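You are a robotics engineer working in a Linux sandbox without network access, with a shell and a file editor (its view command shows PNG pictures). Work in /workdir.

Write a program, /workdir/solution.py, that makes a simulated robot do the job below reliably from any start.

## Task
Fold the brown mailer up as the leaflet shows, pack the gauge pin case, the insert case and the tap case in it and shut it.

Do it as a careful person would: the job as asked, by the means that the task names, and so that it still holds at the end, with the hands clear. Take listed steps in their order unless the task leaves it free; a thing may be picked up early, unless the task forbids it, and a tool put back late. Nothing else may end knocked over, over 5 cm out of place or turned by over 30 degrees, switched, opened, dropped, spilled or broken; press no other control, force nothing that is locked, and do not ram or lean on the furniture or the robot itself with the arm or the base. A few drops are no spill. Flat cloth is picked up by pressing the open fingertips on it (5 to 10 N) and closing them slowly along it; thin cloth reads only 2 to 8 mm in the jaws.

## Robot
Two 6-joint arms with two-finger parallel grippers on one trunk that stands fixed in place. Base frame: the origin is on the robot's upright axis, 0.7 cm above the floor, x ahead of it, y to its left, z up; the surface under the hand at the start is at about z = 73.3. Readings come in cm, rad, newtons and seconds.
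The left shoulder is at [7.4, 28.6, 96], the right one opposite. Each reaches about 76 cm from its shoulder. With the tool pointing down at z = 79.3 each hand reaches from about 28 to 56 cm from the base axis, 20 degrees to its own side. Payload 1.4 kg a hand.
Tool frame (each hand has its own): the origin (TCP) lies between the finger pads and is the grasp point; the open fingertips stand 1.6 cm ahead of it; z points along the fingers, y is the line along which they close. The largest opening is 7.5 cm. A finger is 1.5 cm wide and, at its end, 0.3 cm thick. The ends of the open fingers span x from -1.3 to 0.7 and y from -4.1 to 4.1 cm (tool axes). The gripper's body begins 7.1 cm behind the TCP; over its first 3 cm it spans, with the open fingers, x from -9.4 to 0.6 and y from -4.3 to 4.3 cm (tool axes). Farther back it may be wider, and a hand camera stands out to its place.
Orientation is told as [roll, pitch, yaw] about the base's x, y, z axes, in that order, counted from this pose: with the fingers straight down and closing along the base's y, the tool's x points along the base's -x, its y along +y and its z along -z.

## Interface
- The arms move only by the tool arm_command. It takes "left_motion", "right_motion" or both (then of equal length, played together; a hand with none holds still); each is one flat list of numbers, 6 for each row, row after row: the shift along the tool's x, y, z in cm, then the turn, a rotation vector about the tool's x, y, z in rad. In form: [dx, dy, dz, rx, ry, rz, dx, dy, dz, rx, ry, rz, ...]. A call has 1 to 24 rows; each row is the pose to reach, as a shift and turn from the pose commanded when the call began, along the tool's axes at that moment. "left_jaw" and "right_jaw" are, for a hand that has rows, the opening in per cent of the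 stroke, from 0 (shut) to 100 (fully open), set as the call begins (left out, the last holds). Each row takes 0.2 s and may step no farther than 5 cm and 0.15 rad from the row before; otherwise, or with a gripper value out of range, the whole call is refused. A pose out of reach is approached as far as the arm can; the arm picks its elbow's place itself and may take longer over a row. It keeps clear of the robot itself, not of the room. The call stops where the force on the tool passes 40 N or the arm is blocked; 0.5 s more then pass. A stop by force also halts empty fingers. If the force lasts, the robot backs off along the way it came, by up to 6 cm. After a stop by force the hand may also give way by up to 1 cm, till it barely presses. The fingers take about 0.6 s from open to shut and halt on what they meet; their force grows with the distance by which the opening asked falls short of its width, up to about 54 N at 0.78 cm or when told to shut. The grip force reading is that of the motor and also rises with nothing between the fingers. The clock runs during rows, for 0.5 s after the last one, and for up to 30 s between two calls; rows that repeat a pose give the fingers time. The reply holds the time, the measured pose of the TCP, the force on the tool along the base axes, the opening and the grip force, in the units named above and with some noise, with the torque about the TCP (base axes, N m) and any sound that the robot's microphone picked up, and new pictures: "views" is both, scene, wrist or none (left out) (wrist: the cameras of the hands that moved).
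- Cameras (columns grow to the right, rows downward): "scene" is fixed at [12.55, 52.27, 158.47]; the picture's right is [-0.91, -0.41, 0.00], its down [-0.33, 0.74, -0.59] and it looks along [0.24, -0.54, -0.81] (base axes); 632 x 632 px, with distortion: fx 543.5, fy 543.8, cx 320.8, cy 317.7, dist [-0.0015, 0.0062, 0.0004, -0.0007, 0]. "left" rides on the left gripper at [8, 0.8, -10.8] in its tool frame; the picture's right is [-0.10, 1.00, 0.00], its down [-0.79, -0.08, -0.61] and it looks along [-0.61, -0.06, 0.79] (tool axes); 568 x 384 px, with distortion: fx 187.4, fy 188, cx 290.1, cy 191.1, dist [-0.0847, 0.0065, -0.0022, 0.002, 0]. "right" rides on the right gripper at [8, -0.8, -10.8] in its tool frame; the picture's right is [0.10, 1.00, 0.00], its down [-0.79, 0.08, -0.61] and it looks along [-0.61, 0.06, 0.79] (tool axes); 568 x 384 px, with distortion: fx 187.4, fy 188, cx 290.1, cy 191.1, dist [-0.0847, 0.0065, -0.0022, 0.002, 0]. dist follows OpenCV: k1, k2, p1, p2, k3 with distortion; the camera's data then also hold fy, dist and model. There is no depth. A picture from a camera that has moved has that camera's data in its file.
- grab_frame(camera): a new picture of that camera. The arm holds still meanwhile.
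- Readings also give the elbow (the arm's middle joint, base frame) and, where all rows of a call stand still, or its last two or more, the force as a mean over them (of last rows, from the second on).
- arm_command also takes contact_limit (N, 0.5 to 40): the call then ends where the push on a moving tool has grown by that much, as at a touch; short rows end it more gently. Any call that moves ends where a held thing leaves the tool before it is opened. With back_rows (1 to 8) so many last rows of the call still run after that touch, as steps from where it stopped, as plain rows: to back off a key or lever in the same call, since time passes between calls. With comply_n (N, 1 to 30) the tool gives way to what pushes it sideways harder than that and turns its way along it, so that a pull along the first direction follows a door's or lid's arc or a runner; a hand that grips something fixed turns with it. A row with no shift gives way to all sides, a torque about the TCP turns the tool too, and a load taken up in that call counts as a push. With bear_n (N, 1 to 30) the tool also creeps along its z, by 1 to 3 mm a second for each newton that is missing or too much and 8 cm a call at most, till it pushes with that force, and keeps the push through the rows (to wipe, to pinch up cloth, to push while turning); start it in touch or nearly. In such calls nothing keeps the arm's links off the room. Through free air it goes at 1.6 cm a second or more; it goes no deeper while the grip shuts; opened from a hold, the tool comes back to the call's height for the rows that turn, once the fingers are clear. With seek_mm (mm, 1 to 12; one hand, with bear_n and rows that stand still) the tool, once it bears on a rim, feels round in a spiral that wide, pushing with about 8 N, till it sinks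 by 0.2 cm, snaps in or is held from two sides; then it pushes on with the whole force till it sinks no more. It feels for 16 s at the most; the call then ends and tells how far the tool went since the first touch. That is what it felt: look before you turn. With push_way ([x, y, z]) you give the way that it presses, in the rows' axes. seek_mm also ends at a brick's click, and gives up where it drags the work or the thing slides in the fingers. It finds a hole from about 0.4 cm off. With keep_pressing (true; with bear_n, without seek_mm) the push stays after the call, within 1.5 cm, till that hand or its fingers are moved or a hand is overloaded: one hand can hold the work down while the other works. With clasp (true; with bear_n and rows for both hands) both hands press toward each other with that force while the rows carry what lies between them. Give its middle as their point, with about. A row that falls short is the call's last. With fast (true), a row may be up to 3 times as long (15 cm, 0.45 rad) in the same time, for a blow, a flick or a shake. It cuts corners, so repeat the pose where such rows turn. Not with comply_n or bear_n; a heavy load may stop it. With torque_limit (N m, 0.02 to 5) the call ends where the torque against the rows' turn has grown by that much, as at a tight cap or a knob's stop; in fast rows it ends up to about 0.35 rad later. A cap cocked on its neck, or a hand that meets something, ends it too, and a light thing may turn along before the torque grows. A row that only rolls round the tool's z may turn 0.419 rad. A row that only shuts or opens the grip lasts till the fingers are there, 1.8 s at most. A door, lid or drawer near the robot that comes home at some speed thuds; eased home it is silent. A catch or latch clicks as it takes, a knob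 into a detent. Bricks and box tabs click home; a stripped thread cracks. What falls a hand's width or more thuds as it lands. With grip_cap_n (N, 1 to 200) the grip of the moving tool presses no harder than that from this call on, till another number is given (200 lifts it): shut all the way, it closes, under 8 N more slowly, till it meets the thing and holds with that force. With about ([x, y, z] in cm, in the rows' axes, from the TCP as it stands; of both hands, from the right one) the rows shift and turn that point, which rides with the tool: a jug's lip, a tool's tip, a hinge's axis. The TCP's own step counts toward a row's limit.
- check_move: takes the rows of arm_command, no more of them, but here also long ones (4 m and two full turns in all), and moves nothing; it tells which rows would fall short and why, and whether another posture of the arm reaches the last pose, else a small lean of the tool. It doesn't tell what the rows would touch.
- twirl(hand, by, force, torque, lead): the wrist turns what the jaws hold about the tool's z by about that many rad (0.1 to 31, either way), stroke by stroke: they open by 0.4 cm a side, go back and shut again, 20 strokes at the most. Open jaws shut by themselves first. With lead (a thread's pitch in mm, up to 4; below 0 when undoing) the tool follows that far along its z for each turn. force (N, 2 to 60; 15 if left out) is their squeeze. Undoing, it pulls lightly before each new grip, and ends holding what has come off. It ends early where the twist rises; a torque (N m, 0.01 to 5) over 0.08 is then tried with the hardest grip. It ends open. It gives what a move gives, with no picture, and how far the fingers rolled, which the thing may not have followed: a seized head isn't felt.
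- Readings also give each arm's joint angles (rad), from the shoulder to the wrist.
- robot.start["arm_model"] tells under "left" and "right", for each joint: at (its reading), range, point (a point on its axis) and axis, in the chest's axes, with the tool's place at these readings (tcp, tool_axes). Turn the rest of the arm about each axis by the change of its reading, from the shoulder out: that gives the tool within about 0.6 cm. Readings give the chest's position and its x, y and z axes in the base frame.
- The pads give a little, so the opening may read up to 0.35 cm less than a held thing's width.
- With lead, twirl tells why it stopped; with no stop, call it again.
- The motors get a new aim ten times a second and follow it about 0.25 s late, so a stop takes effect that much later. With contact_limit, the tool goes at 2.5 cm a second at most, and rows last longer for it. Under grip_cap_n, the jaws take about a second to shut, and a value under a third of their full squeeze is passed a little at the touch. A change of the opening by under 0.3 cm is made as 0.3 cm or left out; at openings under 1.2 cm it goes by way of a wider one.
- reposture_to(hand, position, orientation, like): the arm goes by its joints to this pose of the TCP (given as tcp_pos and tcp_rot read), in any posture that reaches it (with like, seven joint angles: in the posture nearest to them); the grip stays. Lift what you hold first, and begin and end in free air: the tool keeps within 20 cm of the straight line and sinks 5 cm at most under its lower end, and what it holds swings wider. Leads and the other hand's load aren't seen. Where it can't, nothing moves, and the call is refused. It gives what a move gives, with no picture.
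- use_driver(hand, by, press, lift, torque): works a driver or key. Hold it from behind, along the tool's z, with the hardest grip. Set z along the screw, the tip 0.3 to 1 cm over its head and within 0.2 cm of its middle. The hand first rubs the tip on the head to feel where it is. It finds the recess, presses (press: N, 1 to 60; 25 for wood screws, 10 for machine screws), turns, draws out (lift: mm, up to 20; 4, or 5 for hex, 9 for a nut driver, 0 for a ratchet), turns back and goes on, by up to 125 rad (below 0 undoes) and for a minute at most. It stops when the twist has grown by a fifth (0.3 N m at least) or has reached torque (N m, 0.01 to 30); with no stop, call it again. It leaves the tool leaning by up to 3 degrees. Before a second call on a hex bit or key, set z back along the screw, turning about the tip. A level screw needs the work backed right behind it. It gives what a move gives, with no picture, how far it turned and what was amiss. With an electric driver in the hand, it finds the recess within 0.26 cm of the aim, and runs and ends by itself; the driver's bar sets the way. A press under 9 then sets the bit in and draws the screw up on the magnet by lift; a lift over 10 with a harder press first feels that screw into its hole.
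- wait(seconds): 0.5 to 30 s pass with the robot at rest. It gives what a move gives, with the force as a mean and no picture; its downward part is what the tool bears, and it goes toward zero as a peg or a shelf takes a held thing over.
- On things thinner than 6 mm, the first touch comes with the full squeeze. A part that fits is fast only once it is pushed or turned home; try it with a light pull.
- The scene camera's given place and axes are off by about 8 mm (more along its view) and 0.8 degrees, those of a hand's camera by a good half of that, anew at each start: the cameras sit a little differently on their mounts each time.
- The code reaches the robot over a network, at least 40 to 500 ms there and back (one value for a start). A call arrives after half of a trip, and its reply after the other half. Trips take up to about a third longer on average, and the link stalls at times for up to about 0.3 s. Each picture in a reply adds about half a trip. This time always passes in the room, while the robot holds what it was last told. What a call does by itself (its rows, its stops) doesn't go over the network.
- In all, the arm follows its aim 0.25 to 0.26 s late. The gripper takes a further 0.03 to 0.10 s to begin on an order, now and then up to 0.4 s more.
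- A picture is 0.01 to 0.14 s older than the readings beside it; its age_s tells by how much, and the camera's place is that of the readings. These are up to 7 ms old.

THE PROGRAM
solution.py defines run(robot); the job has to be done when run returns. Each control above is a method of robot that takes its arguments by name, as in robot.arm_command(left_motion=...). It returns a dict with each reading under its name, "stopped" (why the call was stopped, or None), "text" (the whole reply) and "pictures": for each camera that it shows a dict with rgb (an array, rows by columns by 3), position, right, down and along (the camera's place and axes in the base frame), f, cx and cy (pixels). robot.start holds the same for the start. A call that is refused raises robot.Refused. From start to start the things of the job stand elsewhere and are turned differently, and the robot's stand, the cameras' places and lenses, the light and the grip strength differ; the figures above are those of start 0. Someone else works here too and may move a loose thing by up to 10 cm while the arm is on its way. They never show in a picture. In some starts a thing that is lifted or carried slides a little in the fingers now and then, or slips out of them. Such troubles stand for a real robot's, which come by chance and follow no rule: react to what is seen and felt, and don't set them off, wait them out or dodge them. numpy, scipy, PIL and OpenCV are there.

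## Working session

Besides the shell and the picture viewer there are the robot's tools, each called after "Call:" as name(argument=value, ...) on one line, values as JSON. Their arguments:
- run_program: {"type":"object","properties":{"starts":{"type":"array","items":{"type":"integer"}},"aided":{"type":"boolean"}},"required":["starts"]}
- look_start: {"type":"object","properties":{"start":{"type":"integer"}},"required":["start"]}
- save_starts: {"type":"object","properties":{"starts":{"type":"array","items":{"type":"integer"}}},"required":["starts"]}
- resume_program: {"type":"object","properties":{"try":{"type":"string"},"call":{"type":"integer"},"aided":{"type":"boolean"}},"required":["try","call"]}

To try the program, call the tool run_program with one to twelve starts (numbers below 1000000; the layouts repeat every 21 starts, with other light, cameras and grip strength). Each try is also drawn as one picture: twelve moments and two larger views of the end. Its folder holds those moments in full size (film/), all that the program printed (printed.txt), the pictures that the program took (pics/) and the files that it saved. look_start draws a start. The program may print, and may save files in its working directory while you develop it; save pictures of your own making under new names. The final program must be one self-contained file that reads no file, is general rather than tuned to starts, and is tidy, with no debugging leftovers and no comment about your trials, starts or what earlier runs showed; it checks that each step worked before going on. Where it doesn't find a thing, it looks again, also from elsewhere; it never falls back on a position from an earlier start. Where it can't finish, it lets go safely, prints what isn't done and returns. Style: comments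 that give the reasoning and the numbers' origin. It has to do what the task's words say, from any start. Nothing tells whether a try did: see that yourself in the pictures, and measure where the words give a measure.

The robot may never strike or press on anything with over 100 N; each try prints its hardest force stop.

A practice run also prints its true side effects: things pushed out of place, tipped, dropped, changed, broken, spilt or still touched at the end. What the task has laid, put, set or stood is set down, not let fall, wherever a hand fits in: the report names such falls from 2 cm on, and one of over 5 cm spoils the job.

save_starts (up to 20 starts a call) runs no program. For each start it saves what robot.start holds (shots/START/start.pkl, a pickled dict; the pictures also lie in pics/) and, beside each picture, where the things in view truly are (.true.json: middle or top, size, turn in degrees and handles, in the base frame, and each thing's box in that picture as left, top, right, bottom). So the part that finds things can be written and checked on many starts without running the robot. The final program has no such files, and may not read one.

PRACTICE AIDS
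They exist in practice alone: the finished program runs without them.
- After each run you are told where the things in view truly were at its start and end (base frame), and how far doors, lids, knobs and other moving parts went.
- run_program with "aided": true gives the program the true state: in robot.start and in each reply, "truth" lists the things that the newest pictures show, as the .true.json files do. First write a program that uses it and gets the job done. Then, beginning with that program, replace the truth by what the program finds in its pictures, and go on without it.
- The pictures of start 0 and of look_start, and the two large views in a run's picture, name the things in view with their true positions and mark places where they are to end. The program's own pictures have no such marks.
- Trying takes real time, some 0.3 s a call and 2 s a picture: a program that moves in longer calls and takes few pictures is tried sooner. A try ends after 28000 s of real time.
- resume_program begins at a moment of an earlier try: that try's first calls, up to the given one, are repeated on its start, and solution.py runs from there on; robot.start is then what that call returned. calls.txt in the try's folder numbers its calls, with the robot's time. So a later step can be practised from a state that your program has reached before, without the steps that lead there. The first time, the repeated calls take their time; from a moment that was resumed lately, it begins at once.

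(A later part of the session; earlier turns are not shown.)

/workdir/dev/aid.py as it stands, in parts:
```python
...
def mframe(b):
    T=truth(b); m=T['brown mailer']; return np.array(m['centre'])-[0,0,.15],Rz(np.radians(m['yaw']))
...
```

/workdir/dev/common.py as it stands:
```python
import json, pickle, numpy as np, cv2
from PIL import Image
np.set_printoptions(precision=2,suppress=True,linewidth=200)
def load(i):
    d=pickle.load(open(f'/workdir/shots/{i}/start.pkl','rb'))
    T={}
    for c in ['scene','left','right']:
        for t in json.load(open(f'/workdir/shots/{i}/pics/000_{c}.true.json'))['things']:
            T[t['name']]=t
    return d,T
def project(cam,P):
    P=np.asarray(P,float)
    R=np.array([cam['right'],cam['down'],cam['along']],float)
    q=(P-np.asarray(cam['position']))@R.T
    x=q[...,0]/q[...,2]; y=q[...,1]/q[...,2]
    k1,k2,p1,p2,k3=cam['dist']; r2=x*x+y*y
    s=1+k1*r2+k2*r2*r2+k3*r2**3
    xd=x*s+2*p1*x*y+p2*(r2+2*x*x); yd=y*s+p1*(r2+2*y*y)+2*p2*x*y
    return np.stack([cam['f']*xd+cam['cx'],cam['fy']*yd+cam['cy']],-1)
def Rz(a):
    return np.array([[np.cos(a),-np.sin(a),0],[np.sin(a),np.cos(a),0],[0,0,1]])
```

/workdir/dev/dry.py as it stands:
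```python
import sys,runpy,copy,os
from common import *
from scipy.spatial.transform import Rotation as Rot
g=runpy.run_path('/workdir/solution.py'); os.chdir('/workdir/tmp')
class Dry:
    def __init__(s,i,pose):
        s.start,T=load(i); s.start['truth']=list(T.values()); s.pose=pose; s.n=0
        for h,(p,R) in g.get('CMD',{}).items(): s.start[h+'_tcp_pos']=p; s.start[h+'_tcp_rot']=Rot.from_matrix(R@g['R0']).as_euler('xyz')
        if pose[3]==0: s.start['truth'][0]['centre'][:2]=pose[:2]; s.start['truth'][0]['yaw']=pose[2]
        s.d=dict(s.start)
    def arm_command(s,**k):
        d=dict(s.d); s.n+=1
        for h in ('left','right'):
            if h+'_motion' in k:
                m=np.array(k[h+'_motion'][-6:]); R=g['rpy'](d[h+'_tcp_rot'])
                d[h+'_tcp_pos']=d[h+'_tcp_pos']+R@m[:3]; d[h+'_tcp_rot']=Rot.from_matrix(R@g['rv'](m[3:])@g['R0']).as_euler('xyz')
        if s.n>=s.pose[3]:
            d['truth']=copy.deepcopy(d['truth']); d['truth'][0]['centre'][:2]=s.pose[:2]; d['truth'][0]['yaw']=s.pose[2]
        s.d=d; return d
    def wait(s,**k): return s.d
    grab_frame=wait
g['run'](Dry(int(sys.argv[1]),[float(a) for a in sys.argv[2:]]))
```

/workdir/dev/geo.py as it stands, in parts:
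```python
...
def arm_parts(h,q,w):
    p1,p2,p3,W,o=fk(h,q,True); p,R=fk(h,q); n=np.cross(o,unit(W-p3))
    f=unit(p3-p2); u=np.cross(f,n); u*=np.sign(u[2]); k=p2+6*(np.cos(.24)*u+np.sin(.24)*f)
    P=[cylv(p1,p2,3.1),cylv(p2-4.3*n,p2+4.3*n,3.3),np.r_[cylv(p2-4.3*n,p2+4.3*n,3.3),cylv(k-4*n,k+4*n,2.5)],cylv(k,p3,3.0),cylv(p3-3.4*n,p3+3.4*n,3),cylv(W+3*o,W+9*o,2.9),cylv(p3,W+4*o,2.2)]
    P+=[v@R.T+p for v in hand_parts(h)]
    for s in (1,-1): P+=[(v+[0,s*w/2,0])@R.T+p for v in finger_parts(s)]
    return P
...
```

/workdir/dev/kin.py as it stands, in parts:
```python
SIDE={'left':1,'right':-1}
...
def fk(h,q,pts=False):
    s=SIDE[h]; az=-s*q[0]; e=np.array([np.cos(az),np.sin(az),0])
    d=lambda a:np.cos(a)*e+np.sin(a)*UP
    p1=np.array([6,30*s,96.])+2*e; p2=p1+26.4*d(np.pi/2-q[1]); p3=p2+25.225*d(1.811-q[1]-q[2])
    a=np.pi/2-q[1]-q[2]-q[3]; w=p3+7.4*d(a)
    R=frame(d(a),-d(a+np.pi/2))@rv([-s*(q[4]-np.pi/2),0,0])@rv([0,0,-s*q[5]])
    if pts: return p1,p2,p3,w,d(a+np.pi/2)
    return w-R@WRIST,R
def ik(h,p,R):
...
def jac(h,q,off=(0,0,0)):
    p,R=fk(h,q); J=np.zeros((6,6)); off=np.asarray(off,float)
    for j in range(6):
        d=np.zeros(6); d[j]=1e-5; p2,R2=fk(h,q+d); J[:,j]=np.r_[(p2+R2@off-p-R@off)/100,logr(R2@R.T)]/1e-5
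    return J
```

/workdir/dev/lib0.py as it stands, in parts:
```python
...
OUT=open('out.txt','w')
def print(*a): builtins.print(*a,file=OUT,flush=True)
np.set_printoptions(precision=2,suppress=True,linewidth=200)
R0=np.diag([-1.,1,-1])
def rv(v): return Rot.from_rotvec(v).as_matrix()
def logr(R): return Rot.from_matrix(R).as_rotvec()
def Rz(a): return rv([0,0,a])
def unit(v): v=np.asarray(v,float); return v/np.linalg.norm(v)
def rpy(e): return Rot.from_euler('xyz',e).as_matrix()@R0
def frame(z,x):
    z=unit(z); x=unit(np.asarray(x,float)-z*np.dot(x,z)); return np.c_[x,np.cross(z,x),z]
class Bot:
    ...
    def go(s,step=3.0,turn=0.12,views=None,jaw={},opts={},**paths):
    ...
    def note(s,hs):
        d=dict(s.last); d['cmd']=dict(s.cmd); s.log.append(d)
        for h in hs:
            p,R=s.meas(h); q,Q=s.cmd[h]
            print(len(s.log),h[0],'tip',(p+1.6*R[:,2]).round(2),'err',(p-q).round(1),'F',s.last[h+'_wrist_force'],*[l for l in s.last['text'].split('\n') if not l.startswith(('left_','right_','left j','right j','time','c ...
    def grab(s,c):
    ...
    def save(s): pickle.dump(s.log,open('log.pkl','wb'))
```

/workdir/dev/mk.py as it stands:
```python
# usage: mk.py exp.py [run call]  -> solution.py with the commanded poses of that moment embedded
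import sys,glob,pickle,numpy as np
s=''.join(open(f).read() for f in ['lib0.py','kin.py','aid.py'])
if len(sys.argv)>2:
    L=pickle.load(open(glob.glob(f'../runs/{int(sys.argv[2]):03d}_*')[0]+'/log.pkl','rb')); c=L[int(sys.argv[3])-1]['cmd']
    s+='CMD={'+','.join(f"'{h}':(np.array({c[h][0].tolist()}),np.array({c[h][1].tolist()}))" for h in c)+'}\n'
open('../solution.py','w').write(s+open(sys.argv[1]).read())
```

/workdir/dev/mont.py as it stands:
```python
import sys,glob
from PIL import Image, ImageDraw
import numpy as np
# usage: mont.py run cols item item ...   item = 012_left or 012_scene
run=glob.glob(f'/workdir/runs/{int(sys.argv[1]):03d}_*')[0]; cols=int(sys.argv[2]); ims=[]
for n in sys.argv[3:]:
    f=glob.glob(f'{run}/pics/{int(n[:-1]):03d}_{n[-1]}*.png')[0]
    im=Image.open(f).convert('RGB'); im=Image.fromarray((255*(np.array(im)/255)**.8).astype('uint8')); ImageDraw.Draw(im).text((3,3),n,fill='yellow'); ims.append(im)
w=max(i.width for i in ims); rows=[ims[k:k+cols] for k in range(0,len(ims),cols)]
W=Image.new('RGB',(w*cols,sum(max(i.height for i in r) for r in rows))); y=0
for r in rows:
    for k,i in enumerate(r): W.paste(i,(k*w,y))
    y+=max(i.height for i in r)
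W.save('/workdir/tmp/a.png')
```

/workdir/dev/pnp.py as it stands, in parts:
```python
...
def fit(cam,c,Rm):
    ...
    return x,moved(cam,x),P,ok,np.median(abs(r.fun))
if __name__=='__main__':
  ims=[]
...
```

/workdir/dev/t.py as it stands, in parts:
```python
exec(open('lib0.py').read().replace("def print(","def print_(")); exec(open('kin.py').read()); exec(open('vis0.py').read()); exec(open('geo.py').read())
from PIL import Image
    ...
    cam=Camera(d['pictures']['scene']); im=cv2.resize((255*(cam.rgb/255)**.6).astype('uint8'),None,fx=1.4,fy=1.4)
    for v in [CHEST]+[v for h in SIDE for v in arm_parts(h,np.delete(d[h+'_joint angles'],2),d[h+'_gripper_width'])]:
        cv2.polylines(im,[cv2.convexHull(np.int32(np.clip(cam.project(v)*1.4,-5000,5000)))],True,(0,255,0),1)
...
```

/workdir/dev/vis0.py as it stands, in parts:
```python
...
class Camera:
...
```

```bash
cd /workdir
cd dev && cat > e8.py <<'EOF'
exec(GEO)
def cloud(h,p,R):
    q,m=ik(h,p,R)
    return (np.vstack(arm_parts(h,q,7.5)[1:]) if m>.12 else None)
def run(robot):
    b=Bot(robot)
    try:
        print(robot.start['left_tcp_rot'],robot.start['right_tcp_rot'])
        d=dict(robot.start); d['cmd']=dict(b.cmd); b.log.append(d)
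        F=mframe(b); z0=F[0][2]; rng=np.random.default_rng(int(F[0][0]*100))
        def ok(h,a,c):
            w=logr(a[1].T@c[1])
            for t in np.linspace(.15,1,7):
                P=cloud(h,a[0]+(c[0]-a[0])*t,a[1]@rv(w*t))
                if P is None or P[:,2].min()<z0+3.5 or P[:,0].max()>56 or ((P[:,0]<19)&(P[:,2]<92)).any() or ((P[:,1]*SIDE[h]).min()<2 and (k or t>.9)): return False
            return True
        for k in range(18):
            T={}
            for h in SIDE:
                for n in range(3000):
                    s=SIDE[h]; az=rng.uniform(0,6.3); t=rng.uniform(0,1.1); a2=rng.uniform(0,6.3)
                    R=frame([np.sin(t)*np.cos(az),np.sin(t)*np.sin(az),-np.cos(t)],[np.cos(a2),np.sin(a2),0])
                    p=np.array([rng.uniform(30,48),s*rng.uniform(5,22),z0+rng.uniform(5,16)])
                    c=p+R@[8,0,-10.8]
                    if unit(F[0]-c)@(R@[-.61,0,.79])>.85 and c[2]>z0+13 and ok(h,b.cmd[h],(p,R)): T[h]=[(p,R)]*2; break
            if T: b.go(step=2.5,turn=.12,views='both' if k%6==0 else 'wrist',jaw={h:[100,0,50][k%3] for h in SIDE},**T)
            if k%3==2:
                for j in range(2): b.go(**{h:[(b.cmd[h][0]+rng.normal(0,.6,3),b.cmd[h][1])]*2 for h in SIDE})
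    finally: b.save()
EOF
python3 - <<'EOF'
s=open('/workdir/dev/e8.py').read().replace('exec(GEO)',open('/workdir/dev/geo.py').read()); open('/workdir/tmp/e.py','w').write(s)
EOF
python3 mk.py ../tmp/e.py && time python3 dry.py 14 43.6 -2.2 -109 99 2>&1 | tail -3; tail -2 out.txt; python3 -c "
from common import *
for i in range(21):
    d,T=load(i); print(i,d['left_tcp_pos'],d['left_tcp_rot'],d['right_tcp_pos'],d['right_tcp_rot'],T['brown mailer']['centre'],T['brown mailer']['yaw'])"
```

```text
32 l tip [40.98 18.75 86.8 ] err [0. 0. 0.] F [0.1, 0.1, -0.4]
32 r tip [ 39.32 -22.23  88.4 ] err [0. 0. 0.] F [0.3, -0.4, -1.1]
0 [27.04, 4.0, 94.53] [0.002, -0.008, -0.01] [33.36, -20.73, 97.43] [0.012, 0.007, 0.007] [37.2, -4.1, 73.5] -42.0
1 [31.14, 12.56, 94.37] [0.009, -0.005, -0.005] [29.98, -14.11, 102.09] [0.008, 0.01, 0.011] [41.6, -2.5, 73.4] -35.0
2 [30.56, 13.44, 98.84] [0.005, -0.007, -0.012] [26.61, -46.14, 98.52] [-0.002, 0.005, -0.014] [34.1, 5.8, 74.2] 147.0
3 [25.83, 8.24, 101.25] [-0.007, 0.004, -0.014] [31.91, -52.84, 95.23] [-0.016, -0.002, -0.012] [42.0, 0.8, 74.2] -110.0
4 [27.21, -0.07, 95.42] [-0.004, -0.009, -0.016] [27.8, -27.93, 97.94] [0.011, 0.004, 0.0] [27.7, -5.7, 74.3] -96.0
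5 [26.43, 7.07, 99.2] [0.005, -0.002, -0.01] [30.47, -54.92, 94.56] [-0.009, -0.007, -0.012] [47.5, 2.4, 73.4] -146.0
6 [30.21, 29.87, 101.48] [0.011, 0.0, -0.004] [29.78, -40.02, 95.06] [0.0, 0.018, -0.012] [28.6, 14.2, 74.5] -76.0
7 [30.54, 24.86, 101.74] [-0.011, 0.004, -0.007] [26.94, -4.17, 98.01] [-0.009, -0.009, 0.016] [40.5, 16.7, 73.9] -151.0
8 [28.05, 27.7, 95.99] [-0.012, -0.002, -0.003] [26.91, -1.58, 96.13] [0.005, 0.002, 0.017] [50.5, 20.1, 75.1] 149.0
9 [26.57, 6.49, 95.83] [0.003, -0.005, -0.009] [28.13, -17.89, 101.2] [0.007, 0.01, 0.002] [35.7, -3.8, 74.9] -139.0
10 [29.54, 15.35, 97.25] [-0.012, 0.003, -0.007] [27.12, -44.82, 97.34] [0.007, 0.016, -0.012] [42.4, 4.8, 73.7] -71.0
11 [35.34, 17.6, 95.08] [0.005, 0.0, -0.007] [31.4, -10.46, 95.14] [0.005, 0.003, 0.015] [47.9, 13.7, 74.2] 150.0
12 [30.77, 12.32, 95.17] [-0.01, 0.004, -0.011] [35.12, -17.5, 95.14] [0.01, 0.007, 0.009] [45.6, 0.8, 74.2] -14.0
13 [27.21, -0.0, 94.4] [-0.004, -0.009, -0.014] [34.11, -30.56, 97.98] [0.011, -0.002, 0.017] [26.9, -3.8, 73.2] -104.0
14 [26.3, 6.29, 101.11] [-0.014, 0.003, -0.014] [29.32, -26.34, 97.47] [0.011, 0.002, 0.002] [46.9, -3.1, 74.6] -109.0
15 [31.93, 23.45, 96.6] [0.003, -0.007, -0.003] [26.91, -3.04, 94.1] [0.0, -0.002, 0.017] [40.2, 11.8, 73.1] -53.0
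16 [30.26, 14.08, 101.87] [-0.009, 0.005, -0.004] [30.99, -11.82, 95.67] [0.009, 0.005, 0.008] [38.7, 11.0, 74.7] 24.0
17 [33.98, 35.0, 96.53] [0.007, 0.005, -0.016] [26.9, -1.02, 94.41] [0.008, 0.005, 0.021] [38.8, 23.7, 73.4] -129.0
18 [30.89, 12.85, 98.78] [0.003, -0.002, -0.011] [25.74, -47.46, 100.45] [-0.007, 0.002, -0.011] [46.1, -0.8, 74.5] 3.0
19 [32.48, 22.4, 94.04] [0.003, 0.002, -0.005] [28.21, -43.66, 99.6] [-0.011, 0.005, -0.01] [54.4, 13.4, 73.2] 79.0
20 [29.76, 15.31, 100.56] [0.004, -0.009, -0.01] [35.32, -17.31, 95.08] [0.008, 0.005, 0.005] [47.7, 3.8, 74.3] -89.0
real	0m1.164s
user	0m1.241s
sys	0m0.065s
```

Call:
run_program(starts=[14,3,10], aided=true)

```text
start 14: the program ran to its end; ended at 95 s after 31 calls; force stops 0; side effects: none; picture: runs/013_start14/film.png
truly, at the start (base frame, cm): brown mailer middle [46.9, -3.1, 74.6], turned -109.0 degrees; gauge pin case middle [39.8, -37.7, 75.3], turned 148.0 degrees; brown mailer inside top [47.3, -3.3, 74.8], turned -109.0 degrees; insert case middle [55.3, 27.9, 75.3], turned -166.0 degrees; tap case middle [50.8, -49.3, 75.3], turned 100.0 degrees; brown mailer right inner wall middle [40.6, -21.2, 74.6], turned to 0.0 degrees (shut 90.0, open 0.0); brown mailer right wall top middle [41.6, -18.2, 74.6], turned to 0.0 degrees (shut 90.0, open 0.0); brown mailer right front ear middle [35.3, -11.6, 74.6], turned to -0.0 degrees (shut 90.0, open 0.0); brown mailer right outer wall middle [42.7, -15.2, 74.6], turned to -0.0 degrees (shut 90.0, open 0.0); brown mailer front wall middle [39.1, -0.4, 74.6], turned to 0.0 degrees (shut 90.0, open 0.0); brown mailer left front ear middle [43.1, 10.8, 74.6], turned to -0.0 degrees (shut 90.0, open 0.0); brown mailer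 right back ear middle [50.7, -17.0, 74.6], turned to 0.0 degrees (shut 90.0, open 0.0); brown mailer left outer wall middle [51.1, 8.9, 74.6], turned to -0.0 degrees (shut 90.0, open 0.0); brown mailer left wall top middle [52.2, 12.0, 74.6], turned to 0.0 degrees (shut 90.0, open 0.0); brown mailer right lid wing middle [58.9, -18.8, 74.6], turned to 0.0 degrees (shut 90.0, open 0.0); brown mailer left inner wall middle [53.2, 15.0, 74.6], turned to 0.0 degrees (shut 90.0, open 0.0)
truly, at the end (base frame, cm): brown mailer middle [46.9, -3.1, 74.6], turned -109.0 degrees; gauge pin case middle [39.8, -37.7, 75.3], turned 148.0 degrees; brown mailer inside top [47.3, -3.3, 74.8], turned -109.0 degrees; insert case middle [55.3, 27.9, 75.3], turned -166.0 degrees; tap case middle [50.8, -49.3, 75.3], turned 100.0 degrees; brown mailer right inner wall middle [40.6, -21.2, 74.6], turned to 0.0 degrees (shut 90.0, open 0.0); brown mailer right wall top middle [41.6, -18.2, 74.6], turned to 0.0 degrees (shut 90.0, open 0.0); brown mailer left front ear middle [43.1, 10.8, 74.6], turned to -0.0 degrees (shut 90.0, open 0.0); brown mailer right outer wall middle [42.7, -15.2, 74.6], turned to -0.0 degrees (shut 90.0, open 0.0); brown mailer left inner wall middle [53.2, 15.0, 74.6], turned to 0.0 degrees (shut 90.0, open 0.0); brown mailer left wall top middle [52.2, 12.0, 74.6], turned to 0.0 degrees (shut 90.0, open 0.0); brown mailer right front ear middle [35.3, -11.6, 74.6], turned to -0.0 degrees (shut 90.0, open 0.0); brown mailer right back ear middle [50.7, -17.0, 74.6], turned to 0.0 degrees (shut 90.0, open 0.0); brown mailer left outer wall middle [51.1, 8.9, 74.6], turned to -0.0 degrees (shut 90.0, open 0.0); brown mailer front wall middle [39.1, -0.4, 74.6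], turned to 0.0 degrees (shut 90.0, open 0.0); brown mailer right lid wing middle [58.9, -18.8, 74.6], turned to 0.0 degrees (shut 90.0, open 0.0)
truly, parts that move: brown mailer right inner wall turns from 90 (shut) to 0 (open) degrees: 0 at the start, 0 to 0 on the way, 0 at the end; brown mailer right wall top turns from 90 (shut) to 0 (open) degrees: 0 at the start, 0 to 0 on the way, 0 at the end; brown mailer right front ear turns from 90 (shut) to 0 (open) degrees: -0 at the start, -0 to -0 on the way, -0 at the end; brown mailer right outer wall turns from 90 (shut) to 0 (open) degrees: -0 at the start, -0 to -0 on the way, -0 at the end; brown mailer front wall turns from 90 (shut) to 0 (open) degrees: 0 at the start, 0 to 0 on the way, 0 at the end; brown mailer left front ear turns from 90 (shut) to 0 (open) degrees: -0 at the start, -0 to -0 on the way, -0 at the end; brown mailer right back ear turns from 90 (shut) to 0 (open) degrees: 0 at the start, 0 to 0 on the way, 0 at the end; brown mailer left outer wall turns from 90 (shut) to 0 (open) degrees: -0 at the start, -0 to -0 on the way, -0 at the end

start 3: the program ran to its end; ended at 73 s after 30 calls; force stops 0; side effects: none; picture: runs/013_start3/film.png
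truly, at the start (base frame, cm): brown mailer middle [42.0, 0.8, 74.2], turned -110.0 degrees; gauge pin case middle [44.8, -24.6, 74.9], turned -126.0 degrees; brown mailer inside top [42.4, 0.6, 74.4], turned -110.0 degrees; insert case middle [55.7, 45.8, 74.9], turned -39.0 degrees; tap case middle [61.0, -29.6, 74.9], turned -155.0 degrees; brown mailer front wall middle [34.2, 3.6, 74.2], turned to 0.0 degrees (shut 90.0, open 0.0); brown mailer left front ear middle [38.4, 14.7, 74.2], turned to -0.0 degrees (shut 90.0, open 0.0); brown mailer right front ear middle [30.3, -7.6, 74.2], turned to -0.0 degrees (shut 90.0, open 0.0); brown mailer left outer wall middle [46.4, 12.8, 74.2], turned to -0.0 degrees (shut 90.0, open 0.0); brown mailer left wall top middle [47.5, 15.8, 74.2], turned to 0.0 degrees (shut 90.0, open 0.0); brown mailer right outer wall middle [37.7, -11.2, 74.2], turned to -0.0 degrees (shut 90.0, open 0.0); brown mailer left inner wall middle [48.6, 18.8, 74.2], turned to 0.0 degrees (shut 90.0, open 0.0); brown mailer right wall top middle [36.6, -14.3, 74.2], turned to 0.0 degrees (shut 90.0, open 0.0); brown mailer back wall middle [49.8, -2.1, 74.2], turned to -0.0 degrees (shut 90.0, open 0.0); brown mailer right inner wall middle [35.5, -17.2, 74.2], turned to 0.0 degrees (shut 90.0, open 0.0); brown mailer left back ear middle [53.7, 9.1, 74.2], turned to 0.0 degrees (shut 90.0, open 0.0)
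truly, at the end (base frame, cm): brown mailer middle [42.0, 0.8, 74.2], turned -110.0 degrees; gauge pin case middle [44.8, -24.6, 74.9], turned -126.0 degrees; brown mailer inside top [42.4, 0.6, 74.4], turned -110.0 degrees; insert case middle [55.7, 45.8, 74.9], turned -39.0 degrees; tap case middle [61.0, -29.6, 74.9], turned -155.0 degrees; brown mailer left inner wall middle [48.6, 18.8, 74.2], turned to 0.0 degrees (shut 90.0, open 0.0); brown mailer left wall top middle [47.5, 15.8, 74.2], turned to 0.0 degrees (shut 90.0, open 0.0); brown mailer left outer wall middle [46.4, 12.8, 74.2], turned to -0.0 degrees (shut 90.0, open 0.0); brown mailer left front ear middle [38.4, 14.7, 74.2], turned to -0.0 degrees (shut 90.0, open 0.0); brown mailer right wall top middle [36.6, -14.3, 74.2], turned to 0.0 degrees (shut 90.0, open 0.0); brown mailer right outer wall middle [37.7, -11.2, 74.2], turned to -0.0 degrees (shut 90.0, open 0.0); brown mailer right front ear middle [30.3, -7.6, 74.2], turned to -0.0 degrees (shut 90.0, open 0.0); brown mailer right inner wall middle [35.5, -17.2, 74.2], turned to 0.0 degrees (shut 90.0, open 0.0); brown mailer left back ear middle [53.7, 9.1, 74.2], turned to 0.0 degrees (shut 90.0, open 0.0); brown mailer right back ear middle [45.6, -13.2, 74.2], turned to 0.0 degrees (shut 90.0, open 0.0); brown mailer front wall middle [34.2, 3.6, 74.2], turned to 0.0 degrees (shut 90.0, open 0.0)
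truly, parts that move: brown mailer front wall turns from 90 (shut) to 0 (open) degrees: 0 at the start, 0 to 0 on the way, 0 at the end; brown mailer left front ear turns from 90 (shut) to 0 (open) degrees: -0 at the start, -0 to -0 on the way, -0 at the end; brown mailer right front ear turns from 90 (shut) to 0 (open) degrees: -0 at the start, -0 to -0 on the way, -0 at the end; brown mailer left outer wall turns from 90 (shut) to 0 (open) degrees: -0 at the start, -0 to -0 on the way, -0 at the end; brown mailer left wall top turns from 90 (shut) to 0 (open) degrees: 0 at the start, 0 to 0 on the way, 0 at the end; brown mailer right outer wall turns from 90 (shut) to 0 (open) degrees: -0 at the start, -0 to -0 on the way, -0 at the end; brown mailer left inner wall turns from 90 (shut) to 0 (open) degrees: 0 at the start, 0 to 0 on the way, 0 at the end; brown mailer right wall top turns from 90 (shut) to 0 (open) degrees: 0 at the start, 0 to 0 on the way, 0 at the end

start 10: the program ran to its end; ended at 77 s after 31 calls; force stops 0; side effects: none; picture: runs/013_start10/film.png
truly, at the start (base frame, cm): brown mailer middle [42.4, 4.8, 73.7], turned -71.0 degrees; gauge pin case middle [37.5, -19.7, 74.4], turned -54.0 degrees; brown mailer inside top [42.8, 4.9, 73.8], turned -71.0 degrees; insert case middle [49.0, 45.1, 74.3], turned 170.0 degrees; tap case middle [56.7, -22.7, 74.3], turned -79.0 degrees; brown mailer left front ear middle [30.9, 13.4, 73.7], turned to -0.0 degrees (shut 90.0, open 0.0); brown mailer left wall top middle [37.3, 19.9, 73.7], turned to 0.0 degrees (shut 90.0, open 0.0); brown mailer left outer wall middle [38.3, 16.8, 73.7], turned to -0.0 degrees (shut 90.0, open 0.0); brown mailer left inner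 wall middle [36.2, 22.9, 73.7], turned to 0.0 degrees (shut 90.0, open 0.0); brown mailer front wall middle [34.6, 2.1, 73.7], turned to 0.0 degrees (shut 90.0, open 0.0); brown mailer left back ear middle [46.3, 18.6, 73.7], turned to 0.0 degrees (shut 90.0, open 0.0); brown mailer back wall middle [50.3, 7.5, 73.7], turned to -0.0 degrees (shut 90.0, open 0.0); brown mailer left lid wing middle [54.5, 20.3, 73.7], turned to 0.0 degrees (shut 90.0, open 0.0); brown mailer right front ear middle [38.5, -9.1, 73.7], turned to -0.0 degrees (shut 90.0, open 0.0); brown mailer right outer wall middle [46.5, -7.3, 73.7], turned to -0.0 degrees (shut 90.0, open 0.0); brown mailer lid middle [58.0, 10.1, 73.7], turned to -0.0 degrees (shut 90.0, open 0.0)
truly, at the end (base frame, cm): brown mailer middle [42.4, 4.8, 73.7], turned -71.0 degrees; gauge pin case middle [37.5, -19.7, 74.4], turned -54.0 degrees; brown mailer inside top [42.8, 4.9, 73.8], turned -71.0 degrees; insert case middle [49.0, 45.1, 74.3], turned 170.0 degrees; tap case middle [56.7, -22.7, 74.3], turned -79.0 degrees; brown mailer left outer wall middle [38.3, 16.8, 73.7], turned to -0.0 degrees (shut 90.0, open 0.0); brown mailer left wall top middle [37.3, 19.9, 73.7], turned to 0.0 degrees (shut 90.0, open 0.0); brown mailer left back ear middle [46.3, 18.6, 73.7], turned to 0.0 degrees (shut 90.0, open 0.0); brown mailer left inner wall middle [36.2, 22.9, 73.7], turned to 0.0 degrees (shut 90.0, open 0.0); brown mailer left front ear middle [30.9, 13.4, 73.7], turned to -0.0 degrees (shut 90.0, open 0.0); brown mailer right front ear middle [38.5, -9.1, 73.7], turned to -0.0 degrees (shut 90.0, open 0.0); brown mailer back wall middle [50.3, 7.5, 73.7], turned to -0.0 degrees (shut 90.0, open 0.0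); brown mailer right inner wall middle [48.6, -13.4, 73.7], turned to 0.0 degrees (shut 90.0, open 0.0); brown mailer right wall top middle [47.6, -10.4, 73.7], turned to 0.0 degrees (shut 90.0, open 0.0); brown mailer front wall middle [34.6, 2.1, 73.7], turned to 0.0 degrees (shut 90.0, open 0.0); brown mailer right outer wall middle [46.5, -7.3, 73.7], turned to -0.0 degrees (shut 90.0, open 0.0)
truly, parts that move: brown mailer left front ear turns from 90 (shut) to 0 (open) degrees: -0 at the start, -0 to -0 on the way, -0 at the end; brown mailer left wall top turns from 90 (shut) to 0 (open) degrees: 0 at the start, 0 to 0 on the way, 0 at the end; brown mailer left outer wall turns from 90 (shut) to 0 (open) degrees: -0 at the start, -0 to -0 on the way, -0 at the end; brown mailer left inner wall turns from 90 (shut) to 0 (open) degrees: 0 at the start, 0 to 0 on the way, 0 at the end; brown mailer front wall turns from 90 (shut) to 0 (open) degrees: 0 at the start, 0 to 0 on the way, 0 at the end; brown mailer left back ear turns from 90 (shut) to 0 (open) degrees: 0 at the start, 0 to 0 on the way, 0 at the end; brown mailer back wall turns from 90 (shut) to 0 (open) degrees: -0 at the start, -0 to -0 on the way, -0 at the end; brown mailer left lid wing turns from 90 (shut) to 0 (open) degrees: 0 at the start, 0 to 0 on the way, 0 at the end
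```

```bash
cd /workdir/dev && cat > sysid.py <<'EOF'
exec(open('lib0.py').read().replace("def print(","def print_(")); exec(open('kin.py').read())
from scipy.optimize import least_squares
def grav(h,q):
    # torque of 1 N hanging at elbow, p3, hand centre
    def U(q):
        p1,p2,p3,w,o=fk(h,q,True); p,R=fk(h,q); return np.array([p2[2],p3[2],(p+R@[-3.5,0,-11])[2]])/100
    return np.array([(U(q+1e-5*np.eye(6)[j])-U(q))/1e-5 for j in range(6)])
if __name__=='__main__':
 for st in (14,3,10):
  L=pickle.load(open(f'../runs/013_start{st}/log.pkl','rb'))
  for h in SIDE:
    Q=np.array([np.delete(d[h+'_joint angles'],2) for d in L]); p0,Rr=L[0]['cmd'][h]
    def qc(x): 
        E=rv(x[3:6])@R0@Rr.T
        return np.array([ik(h,p0+x[:3]+E@(d['cmd'][h][0]-p0),E@d['cmd'][h][1])[0] for d in L])
    def play(x):
        E=rv(x[3:6])@R0@Rr.T; lag=x[6:12]; q=Q[0].copy(); out=[]
        C=qc(x)-qc(np.zeros(6))
        for i in range(1,len(L)):
            for c in PATH[i]:
                c=c+C[i]-G[i]@x[12:15]; q=np.clip(q,c-lag,c+lag)
            out.append(q-Q[i]); q=Q[i].copy()
        return np.array(out)
    E=R0@Rr.T; PATH={}; G=[grav(h,q) for q in Q]
    for i in range(1,len(L)):
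        a,c=L[i-1]['cmd'][h],L[i]['cmd'][h]; w=logr(a[1].T@c[1])
        PATH[i]=[ik(h,p0+E@(a[0]+(c[0]-a[0])*t-p0),E@a[1]@rv(w*t))[0] for t in np.linspace(.1,1,10)]
    x0=np.r_[np.zeros(6),.008,.02,.02,.02,.015,.015,0,0,0]
    r=least_squares(lambda x:play(x).ravel(),x0,loss='soft_l1',f_scale=.003,x_scale=np.r_[1,1,1,np.full(9,.02),5,5,5]); x=r.x
    print(st,h,'dp',x[:3],'dr',x[3:6]*1e3,'lag',(x[6:12]*1e3).round(0),'g',x[12:],'rms',(play(x).std(0)*1e3).round(1))
    e=qc(x)-Q; T=np.array([-jac(h,q).T@np.r_[d[h+'_wrist_force'],d[h+'_torque']] for q,d in zip(Q,L)])
    print('    kp',np.array([np.polyfit(e[:,j],T[:,j],1)[0] for j in range(6)]).round(0),'fk err',np.std([fk(h,q)[0]-d[h+'_tcp_pos'] for q,d in zip(Q,L)],0),np.mean([fk(h,q)[0]-d[h+'_tcp_pos'] for q,d in zip(Q,L)],0))
    if st==14 and h=='left': print((e*1e3).round(0).astype(int).T); print((np.diff(Q,axis=0,prepend=Q[:1])*1e3).round(0).clip(-99,99).astype(int).T)
EOF
python3 sysid.py
```

```text
14 left dp [-0.01 -0.01 -0.34] dr [ -5.71  14.44 -12.54] lag [ 6. 18. 12.  9. 14. 14.] g [-0.04 -0.02  0.01] rms [2.7 3.2 5.  4.9 3.  4.1]
    kp [ 19.  -1.  95. -18.   5.   0.] fk err [0.03 0.02 0.03] [-0.  0.  0.]
[[ -1  -8  -5   1  -9   2  -1  -7   2   0  -2   3   8  -7   4   6   1   9   9  -3  -1   4  -7  -6   1   8   7   6  -6  -3   6   2]
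 [ 11  19 -18  -6 -11 -10  25 -15  26  -2  -2 -12  25 -13 -15  22  20 -14 -14  32  24  19  -8  33  26   7   4 -17  24  28  12  -1]
 [  1  18  13  -8  16  16 -16  13  -5  13  12  13  11  -4  12 -15  22  10  10  12  12   6  15 -23  21  15   3  14  -1  -9   5   7]
 [  1 -12 -15  -2   7 -14  -1  11  -6   8  13 -10  -9   9   0  -2 -24  -7  -7   8  -4  -1 -17  19 -16   6   7  -9   3  13  -1   1]
 [ -2  11 -16  16  12  13  14 -16 -14 -14 -10  14  16  -8  -6  -6 -24  18  18 -19 -15 -16  14  15 -10 -11 -11 -10  11  -9  -7  -6]
 [  0 -24  13 -15 -14  12   7 -18   9  -2 -12 -21  12 -14   4  14  24  -7  -7  16  13  13 -12  16  20  18  15  -8 -13  14   9   1]]
[[  0 -99 -99  99 -19  19  99 -99  99  -4 -31  99  99 -99   8   9 -14  -3   0  15   0   7  99 -57  12   7   2  17 -99 -99   7  -2]
 [  0  99 -99  67 -20 -64  99 -99  99   0   0 -99  25 -99  -7   2  99 -99   0  99   0   0 -99  99  99   0   0 -99  99  99   0  -2]
 [  0  99  99 -99   2  87 -99  99 -99   0  16 -37  99 -99   0 -10 -99  99   0 -99  19   2  99 -99 -59   0   0  99 -99 -99  21  19]
 [  0 -99 -99  99   3 -16 -99 -87  99   5  26 -89 -99  99   0  -2 -89 -99   0  99   0   0 -99  50  99   2  14 -99  99  99 -18  -3]
 [  0  99 -99  99   2   1  99 -99 -99   0   0  99  99 -99   0   0 -99  99   0 -99  -4  -2  99  99 -99   0   0 -99 -99 -99  -4   0]
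 [  0 -99  99 -99 -33   7  99 -99  99   0 -47 -99  99 -99   1   2  99 -99   0  99   5  14 -99  99  99  16   4 -99 -99  99  25   0]]
14 right dp [-0.05  0.   -0.04] dr [10.49  2.11  2.62] lag [ 6. 19. 16. 16. 13. 11.] g [ 0.06 -0.04  0.03] rms [2.8 4.3 5.1 6.1 3.2 4.8]
    kp [ 51. -19.  97. -47.  -5.   3.] fk err [0.02 0.02 0.02] [-0.01  0.01 -0.01]
3 left dp [-0.06  0.   -0.2 ] dr [ -2.58  11.73 -14.55] lag [ 5. 21. 13. 12. 12. 14.] g [ 0.01 -0.01 -0.  ] rms [1.8 4.1 3.1 3.7 2.7 3.8]
    kp [ 74.  -9. 101. -45.  -5.   2.] fk err [0.02 0.02 0.02] [ 0.  0. -0.]
3 right dp [-0.05 -0.01  0.04] dr [-17.99   1.69 -11.54] lag [ 7. 14. 14. 14. 13. 12.] g [-0.06  0.    0.01] rms [2.3 2.4 2.2 4.4 2.3 3.4]
    kp [ 58.  -9. 106. -44.  -7.   6.] fk err [0.03 0.02 0.03] [-0.01 -0.   -0.  ]
10 left dp [-0.14  0.1  -0.19] dr [-7.28 12.79 -6.15] lag [ 4. 23. 14. 13. 13. 12.] g [ 0.06 -0.02 -0.  ] rms [1.9 4.1 4.  4.7 2.3 3.3]
    kp [ 62.  -9. 108. -58.   2.   4.] fk err [0.02 0.02 0.02] [-0.  0. -0.]
10 right dp [-0.1  -0.05  0.  ] dr [  1.36  23.22 -11.19] lag [ 5. 21. 14. 14. 15. 14.] g [ 0.01 -0.03  0.02] rms [2.3 2.  4.5 7.2 2.9 6. ]
    kp [ 42. -17. 128. -37.   7.  -1.] fk err [0.02 0.02 0.02] [-0.    0.01 -0.  ]
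```

```bash
cd /workdir/dev
cat > cal1.py <<'EOF'
__name__='x'
exec(open('pnp.py').read())
out={}; ims=[]
for st in (14,3,10):
  L=pickle.load(open(f'../runs/013_start{st}/log.pkl','rb')); m=L[0]['truth'][0]; c=np.array(m['centre']); Rm=Rz(np.radians(m['yaw'])); D=[]
  for i,d in enumerate(L):
    for h,pic in d.get('pictures',{}).items():
        if h=='scene': continue
        cam=Camera(pic); r=fit(cam,c,Rm)
        if r is None: continue
        r2=fit(r[1],c,Rm)
        if r2 is None: continue
        x,cm,P,ok,e=r2
        q=np.delete(d[h+'_joint angles'],2)
        D.append(dict(h=h,i=i,q=q,qc=ik(h,*d['cmd'][h])[0],p=np.array(d[h+'_tcp_pos']),R=rpy(d[h+'_tcp_rot']),cp=cam.p,cR=cam.R,tp=cm.p,tR=cm.R,n=ok.sum(),e=e))
        if st==14 and h=='left':
            R=D[-1]['R']; E=cm.R@cam.R.T; tip=D[-1]['p']+1.6*R[:,2]
            print(i,q.round(1),'tip err',(cm.p+E@(tip-cam.p)-tip),'rot(tool)',np.degrees(R.T@logr(E)).round(1),ok.sum(),round(e,2))
  out[st]=D; print(st,[round(float(d['e']),1) for d in D])
pickle.dump(out,open('../tmp/cal.pkl','wb'))
EOF
time python3 cal1.py
```

```text
0 [0.8 0.3 1.4 1.5 1.6 0.7] tip err [ 0.15  0.23 -0.17] rot(tool) [-0.6  0.6 -0.4] 224 0.02
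1 [ 0.4  0.6  1.6  0.8  1.8 -0.9] tip err [ 0.05 -0.14 -0.62] rot(tool) [ 1.2 -1.4 -0.2] 44 0.04
2 [-0.2  0.2  2.3  0.5  0.6 -0.3] tip err [ 0.37 -0.08  0.19] rot(tool) [ 0.7 -1.  -0.5] 272 0.01
3 [ 0.3  0.2  1.9  1.   1.1 -1.7] tip err [-0.19 -0.33 -0.02] rot(tool) [ 0.3 -1.8 -0.9] 259 0.03
6 [ 0.6  0.5  1.8  0.7  1.5 -1.2] tip err [-0.02 -0.18 -0.36] rot(tool) [ 1.4 -1.2 -0.4] 224 0.04
7 [ 0.2  0.2  2.2  0.6  0.8 -1.3] tip err [-0.   -0.42  0.17] rot(tool) [ 0.3 -1.2 -0.8] 270 0.01
8 [ 0.3  0.6  1.9  0.7  0.6 -0.1] tip err [ 0.69 -0.05 -0.25] rot(tool) [ 0.6 -1.  -0.5] 199 0.03
11 [ 0.4  0.3  1.9  0.7  1.  -1. ] tip err [ 0.16 -0.2  -0.01] rot(tool) [ 0.7 -0.9 -1. ] 260 0.03
12 [ 0.5  0.4  2.1  0.4  1.8 -0.8] tip err [ 0.24 -0.08 -0.55] rot(tool) [ 1.2 -0.3 -0.1] 161 0.02
13 [ 0.4  0.2  1.9  0.9  1.4 -1. ] tip err [-0.   -0.45 -0.29] rot(tool) [ 1.  -0.8 -0.4] 237 0.03
16 [ 0.4  0.6  1.8  0.8  0.7 -0.5] tip err [ 0.54 -0.42 -0.06] rot(tool) [ 0.3 -1.1 -0.4] 207 0.04
18 [ 0.4  0.3  2.2  0.1  1.7 -0.8] tip err [ 0.21 -0.03 -0.37] rot(tool) [ 1.3 -0.3 -0.1] 196 0.03
19 [0.4 0.5 1.7 1.1 1.1 0.3] tip err [0.29 0.24 0.33] rot(tool) [-0.1 -0.3 -0.6] 106 0.03
22 [ 0.5  0.2  2.   0.6  1.7 -1.3] tip err [-0.06 -0.37 -0.58] rot(tool) [ 1.4 -1.3  0.1] 200 0.03
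23 [ 0.4  0.4  1.8  0.7  1.9 -0.8] tip err [ 0.18 -0.18 -0.45] rot(tool) [ 1.4 -0.5  0.3] 182 0.03
24 [0.5 0.6 1.7 0.8 1.5 0.3] tip err [ 0.33  0.36 -0.18] rot(tool) [ 0.2  0.6 -0.3] 171 0.03
27 [ 0.5  0.1  2.3 -0.   1.3  0.2] tip err [ 0.4   0.39 -0.35] rot(tool) [-0.2  0.5 -0.2] 269 0.02
28 [ 0.3  0.4  1.9  0.6  1.2 -0.4] tip err [ 0.19 -0.21 -0.11] rot(tool) [ 0.8 -0.3 -0.5] 227 0.03
29 [-0.1  0.6  1.6  1.   0.9  0.4] tip err [ 0.48  0.29 -0.19] rot(tool) [ 0.9 -0.1 -0.3] 273 0.02
14 [0.0, 0.0, 0.0, 0.0, 0.0, 0.0, 0.0, 0.0, 0.0, 0.0, 0.0, 0.0, 0.0, 0.0, 0.0, 0.0, 0.0, 0.0, 0.1, 0.0, 0.0, 0.0, 0.0, 0.0, 0.0, 0.0, 0.0, 0.0, 0.0, 0.0, 0.0, 0.0, 0.0, 0.0, 0.0, 0.0, 0.0, 0.0]
3 [0.0, 0.0, 0.0, 0.4, 0.0, 0.0, 0.1, 0.0, 0.1, 0.0, 0.0, 0.0, 0.1, 0.0, 0.0, 0.1, 0.0, 0.0, 0.0, 0.0, 0.0, 0.0, 0.0, 0.0, 0.0, 0.0, 0.0, 0.4, 0.0, 0.0, 0.0, 0.0, 0.0, 0.0, 0.0, 0.0, 0.4, 0.1]
10 [0.0, 0.0, 0.0, 0.1, 0.0, 0.1, 0.0, 0.1, 0.0, 0.0, 0.0, 0.0, 0.0, 0.0, 0.0, 0.0, 0.1, 0.0, 0.0, 0.0, 0.0, 0.0, 0.0, 0.0, 0.1, 0.4, 0.0, 0.0, 0.0, 0.0, 0.4, 0.0, 0.0, 0.0, 0.0, 0.0, 0.0, 0.0]
real	0m9.059s
user	0m9.005s
sys	0m0.252s
```

```bash
cd /workdir/dev && cat > cal2.py <<'EOF'
__name__='x'
exec(open('sysid.py').read())
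out=pickle.load(open('../tmp/cal.pkl','rb'))
def feats(d,kind):
    g=grav(d['h'],d['q'])@[10,8,9.]; F=[np.ones(6)]
    if 'g' in kind: F.append(-g/np.array([1,5,5,1,1,.1]))
    if 'b' in kind: F.append(-np.tanh(g/np.array([1,.5,.5,.15,.15,.03])))
    if 'd' in kind: F.append((d['qc']-d['q'])/np.array([5.5,20,14,13,13.5,13])*1e3)
    if 's' in kind: F.append(d['q']-[.4,.5,1.8,.8,1.3,-.5])
    if 'h' in kind: F+= [np.sin(2*d['q']),np.cos(2*d['q'])]
    return np.array(F)
for kind in ['','g','b','gb','d','s','gs','gbs','gsh']:
  for st,D in out.items():
    D=[d for d in D if d['n']>120 and d['e']<.3]
    for d in D: d['F']=feats(d,kind)
    nf=len(D[0]['F']); n=6+6*nf
    def res(x):
        r=[]
        for d in D:
            y=x[4+n*(d['h']=='right'):][:n]; p0,R0_=fk(d['h'],d['q']); p,R=fk(d['h'],d['q']+(d['F']*y[6:].reshape(-1,6)).sum(0))
            E=R@R0_.T; cp=p+E@(d['cp']-p0)+R@y[:3]*50; cR=E@d['cR']@rv(y[3:6])
            M=Rz(x[3]); tp=M@(d['tp']-[43,0,0])+[43,0,0]+x[:3]*10; tR=M@d['tR']
            r.append(np.r_[cp+15*cR[:,2]-tp-15*tR[:,2],10*logr(cR@tR.T)])
        return np.array(r)
    r=least_squares(lambda x:np.r_[res(x).ravel(),x*3],np.zeros(4+2*n),loss='soft_l1',f_scale=.06,max_nfev=8); x=r.x
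    print(kind,st,'rms',res(x).std(0))
    if kind in('','gbs'):
        for k in (0,1): y=x[4+n*k:][:n]; print('      mount',y[:3]*50,np.degrees(y[3:6]).round(1),*[np.degrees(v).round(1) for v in y[6:].reshape(-1,6)])
EOF
time python3 cal2.py
```

```text
 14 rms [0.13 0.11 0.11 0.05 0.05 0.05]
      mount [-0.4   0.15  0.2 ] [-0.4 -0.1 -0.1] [-0.5  0.2  0.1  0.2 -0.5 -0.1]
      mount [ 0.24 -0.69 -0.14] [ 0.1 -0.1  0.1] [-0.1 -0.1  0.  -0.2  0.  -0. ]
 3 rms [0.13 0.12 0.09 0.07 0.06 0.05]
      mount [ 0.03 -0.12 -0.13] [-0.4  0.1 -0.1] [ 0.8  0.3 -0.3  1.1  3.   0.2]
      mount [-0.42 -0.26 -0.72] [-0.5 -0.3 -0.8] [ 0.5 -0.2  0.6  0.1  0.9 -0.5]
 10 rms [0.15 0.25 0.31 0.11 0.15 0.13]
      mount [ 0.35  0.58 -0.93] [ 0.4 -0.2  0.2] [-0.8  0.4  0.2  1.   0.3 -0.5]
      mount [ 0.77 -0.39 -0.37] [ 0.6  0.7 -0.7] [ 0.2  0.3  0.   0.5  1.2 -1.1]
g 14 rms [0.12 0.14 0.11 0.05 0.06 0.05]
g 3 rms [0.09 0.12 0.09 0.06 0.08 0.05]
g 10 rms [0.16 0.21 0.3  0.12 0.13 0.13]
b 14 rms [0.13 0.11 0.11 0.05 0.04 0.05]
b 3 rms [0.16 0.17 0.12 0.1  0.08 0.05]
b 10 rms [0.16 0.23 0.32 0.14 0.15 0.16]
gb 14 rms [0.11 0.15 0.11 0.06 0.05 0.05]
gb 3 rms [0.11 0.15 0.15 0.1  0.08 0.04]
gb 10 rms [0.14 0.19 0.3  0.12 0.12 0.13]
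d 14 rms [0.1  0.1  0.12 0.06 0.06 0.05]
d 3 rms [0.12 0.13 0.2  0.18 0.09 0.04]
d 10 rms [0.16 0.24 0.29 0.13 0.15 0.15]
s 14 rms [0.11 0.14 0.11 0.05 0.05 0.05]
s 3 rms [0.15 0.13 0.08 0.06 0.05 0.05]
s 10 rms [0.18 0.24 0.22 0.11 0.15 0.16]
gs 14 rms [0.1  0.1  0.09 0.04 0.04 0.04]
gs 3 rms [0.1  0.1  0.1  0.07 0.07 0.05]
gs 10 rms [0.17 0.21 0.23 0.12 0.14 0.15]
gbs 14 rms [0.09 0.1  0.09 0.04 0.04 0.04]
      mount [-0.38  0.17  0.23] [-0.5 -0.1  0. ] [-0.5  0.1 -0.   0.3 -0.7 -0.1] [-0.   0.1  0.1  0.1 -0.  -0. ] [-0.   0.1 -0.   0.2 -0.  -0. ] [-0.1 -0.1  0.1  0.1  0.  -0.1]
      mount [ 0.16 -0.54 -0.1 ] [ 0.1 -0.1  0.1] [-0.1 -0.1  0.1 -0.2  0.1 -0. ] [ 0.   0.1  0.  -0.   0.   0. ] [ 0.  -0.1  0.1  0.2  0.   0. ] [-0.1  0.2  0.   0.1  0.  -0. ]
gbs 3 rms [0.12 0.12 0.21 0.11 0.07 0.04]
      mount [-0.07 -0.1  -0.12] [0.3 0.3 0.3] [ 0.2  0.1 -0.1  0.5  1.8 -0. ] [-0.   0.1 -0.2  0.1  0.1 -0.1] [-0.   0.1 -0.1  0.1  0.3 -0.2] [-0.5  0.   0.3 -0.3  0.1 -0.1]
      mount [-0.37 -0.31 -0.35] [-0.4 -0.  -0.7] [ 0.1  0.  -0.   0.   0.7 -0.7] [-0.   0.2  0.1  0.3  0.1  0.1] [-0.   0.  -0.   0.3  0.2  0.1] [-0.1  0.1  0.  -0.3  0.1 -0.2]
gbs 10 rms [0.15 0.17 0.23 0.12 0.13 0.14]
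      mount [ 0.36  0.55 -0.86] [ 0.4 -0.1  0.2] [-0.8  0.3 -0.   1.   0.3 -0.4] [-0.  -0.1  0.1  0.1 -0.  -0.1] [-0.   0.3 -0.   0.2 -0.1 -0.2] [-0.1 -0.4  0.4 -0.1  0.2 -0.1]
      mount [ 0.71 -0.35 -0.23] [ 0.6  0.7 -0.6] [ 0.3  0.2 -0.1  0.5  1.1 -1. ] [-0.  -0.1 -0.1  0.1  0.1  0.1] [-0.   0.2 -0.1  0.1  0.3  0.3] [-0.3 -0.2  0.3  0.  -0.   0.1]
gsh 14 rms [0.11 0.1  0.09 0.05 0.04 0.05]
gsh 3 rms [0.12 0.11 0.16 0.16 0.08 0.05]
gsh 10 rms [0.16 0.21 0.23 0.15 0.19 0.18]
real	0m52.255s
user	1m2.786s
sys	0m0.056s
```

```bash
cd /workdir/dev && python3 mont.py 12 2 82l 100l 82s 100s
```

```text
(no output)
```

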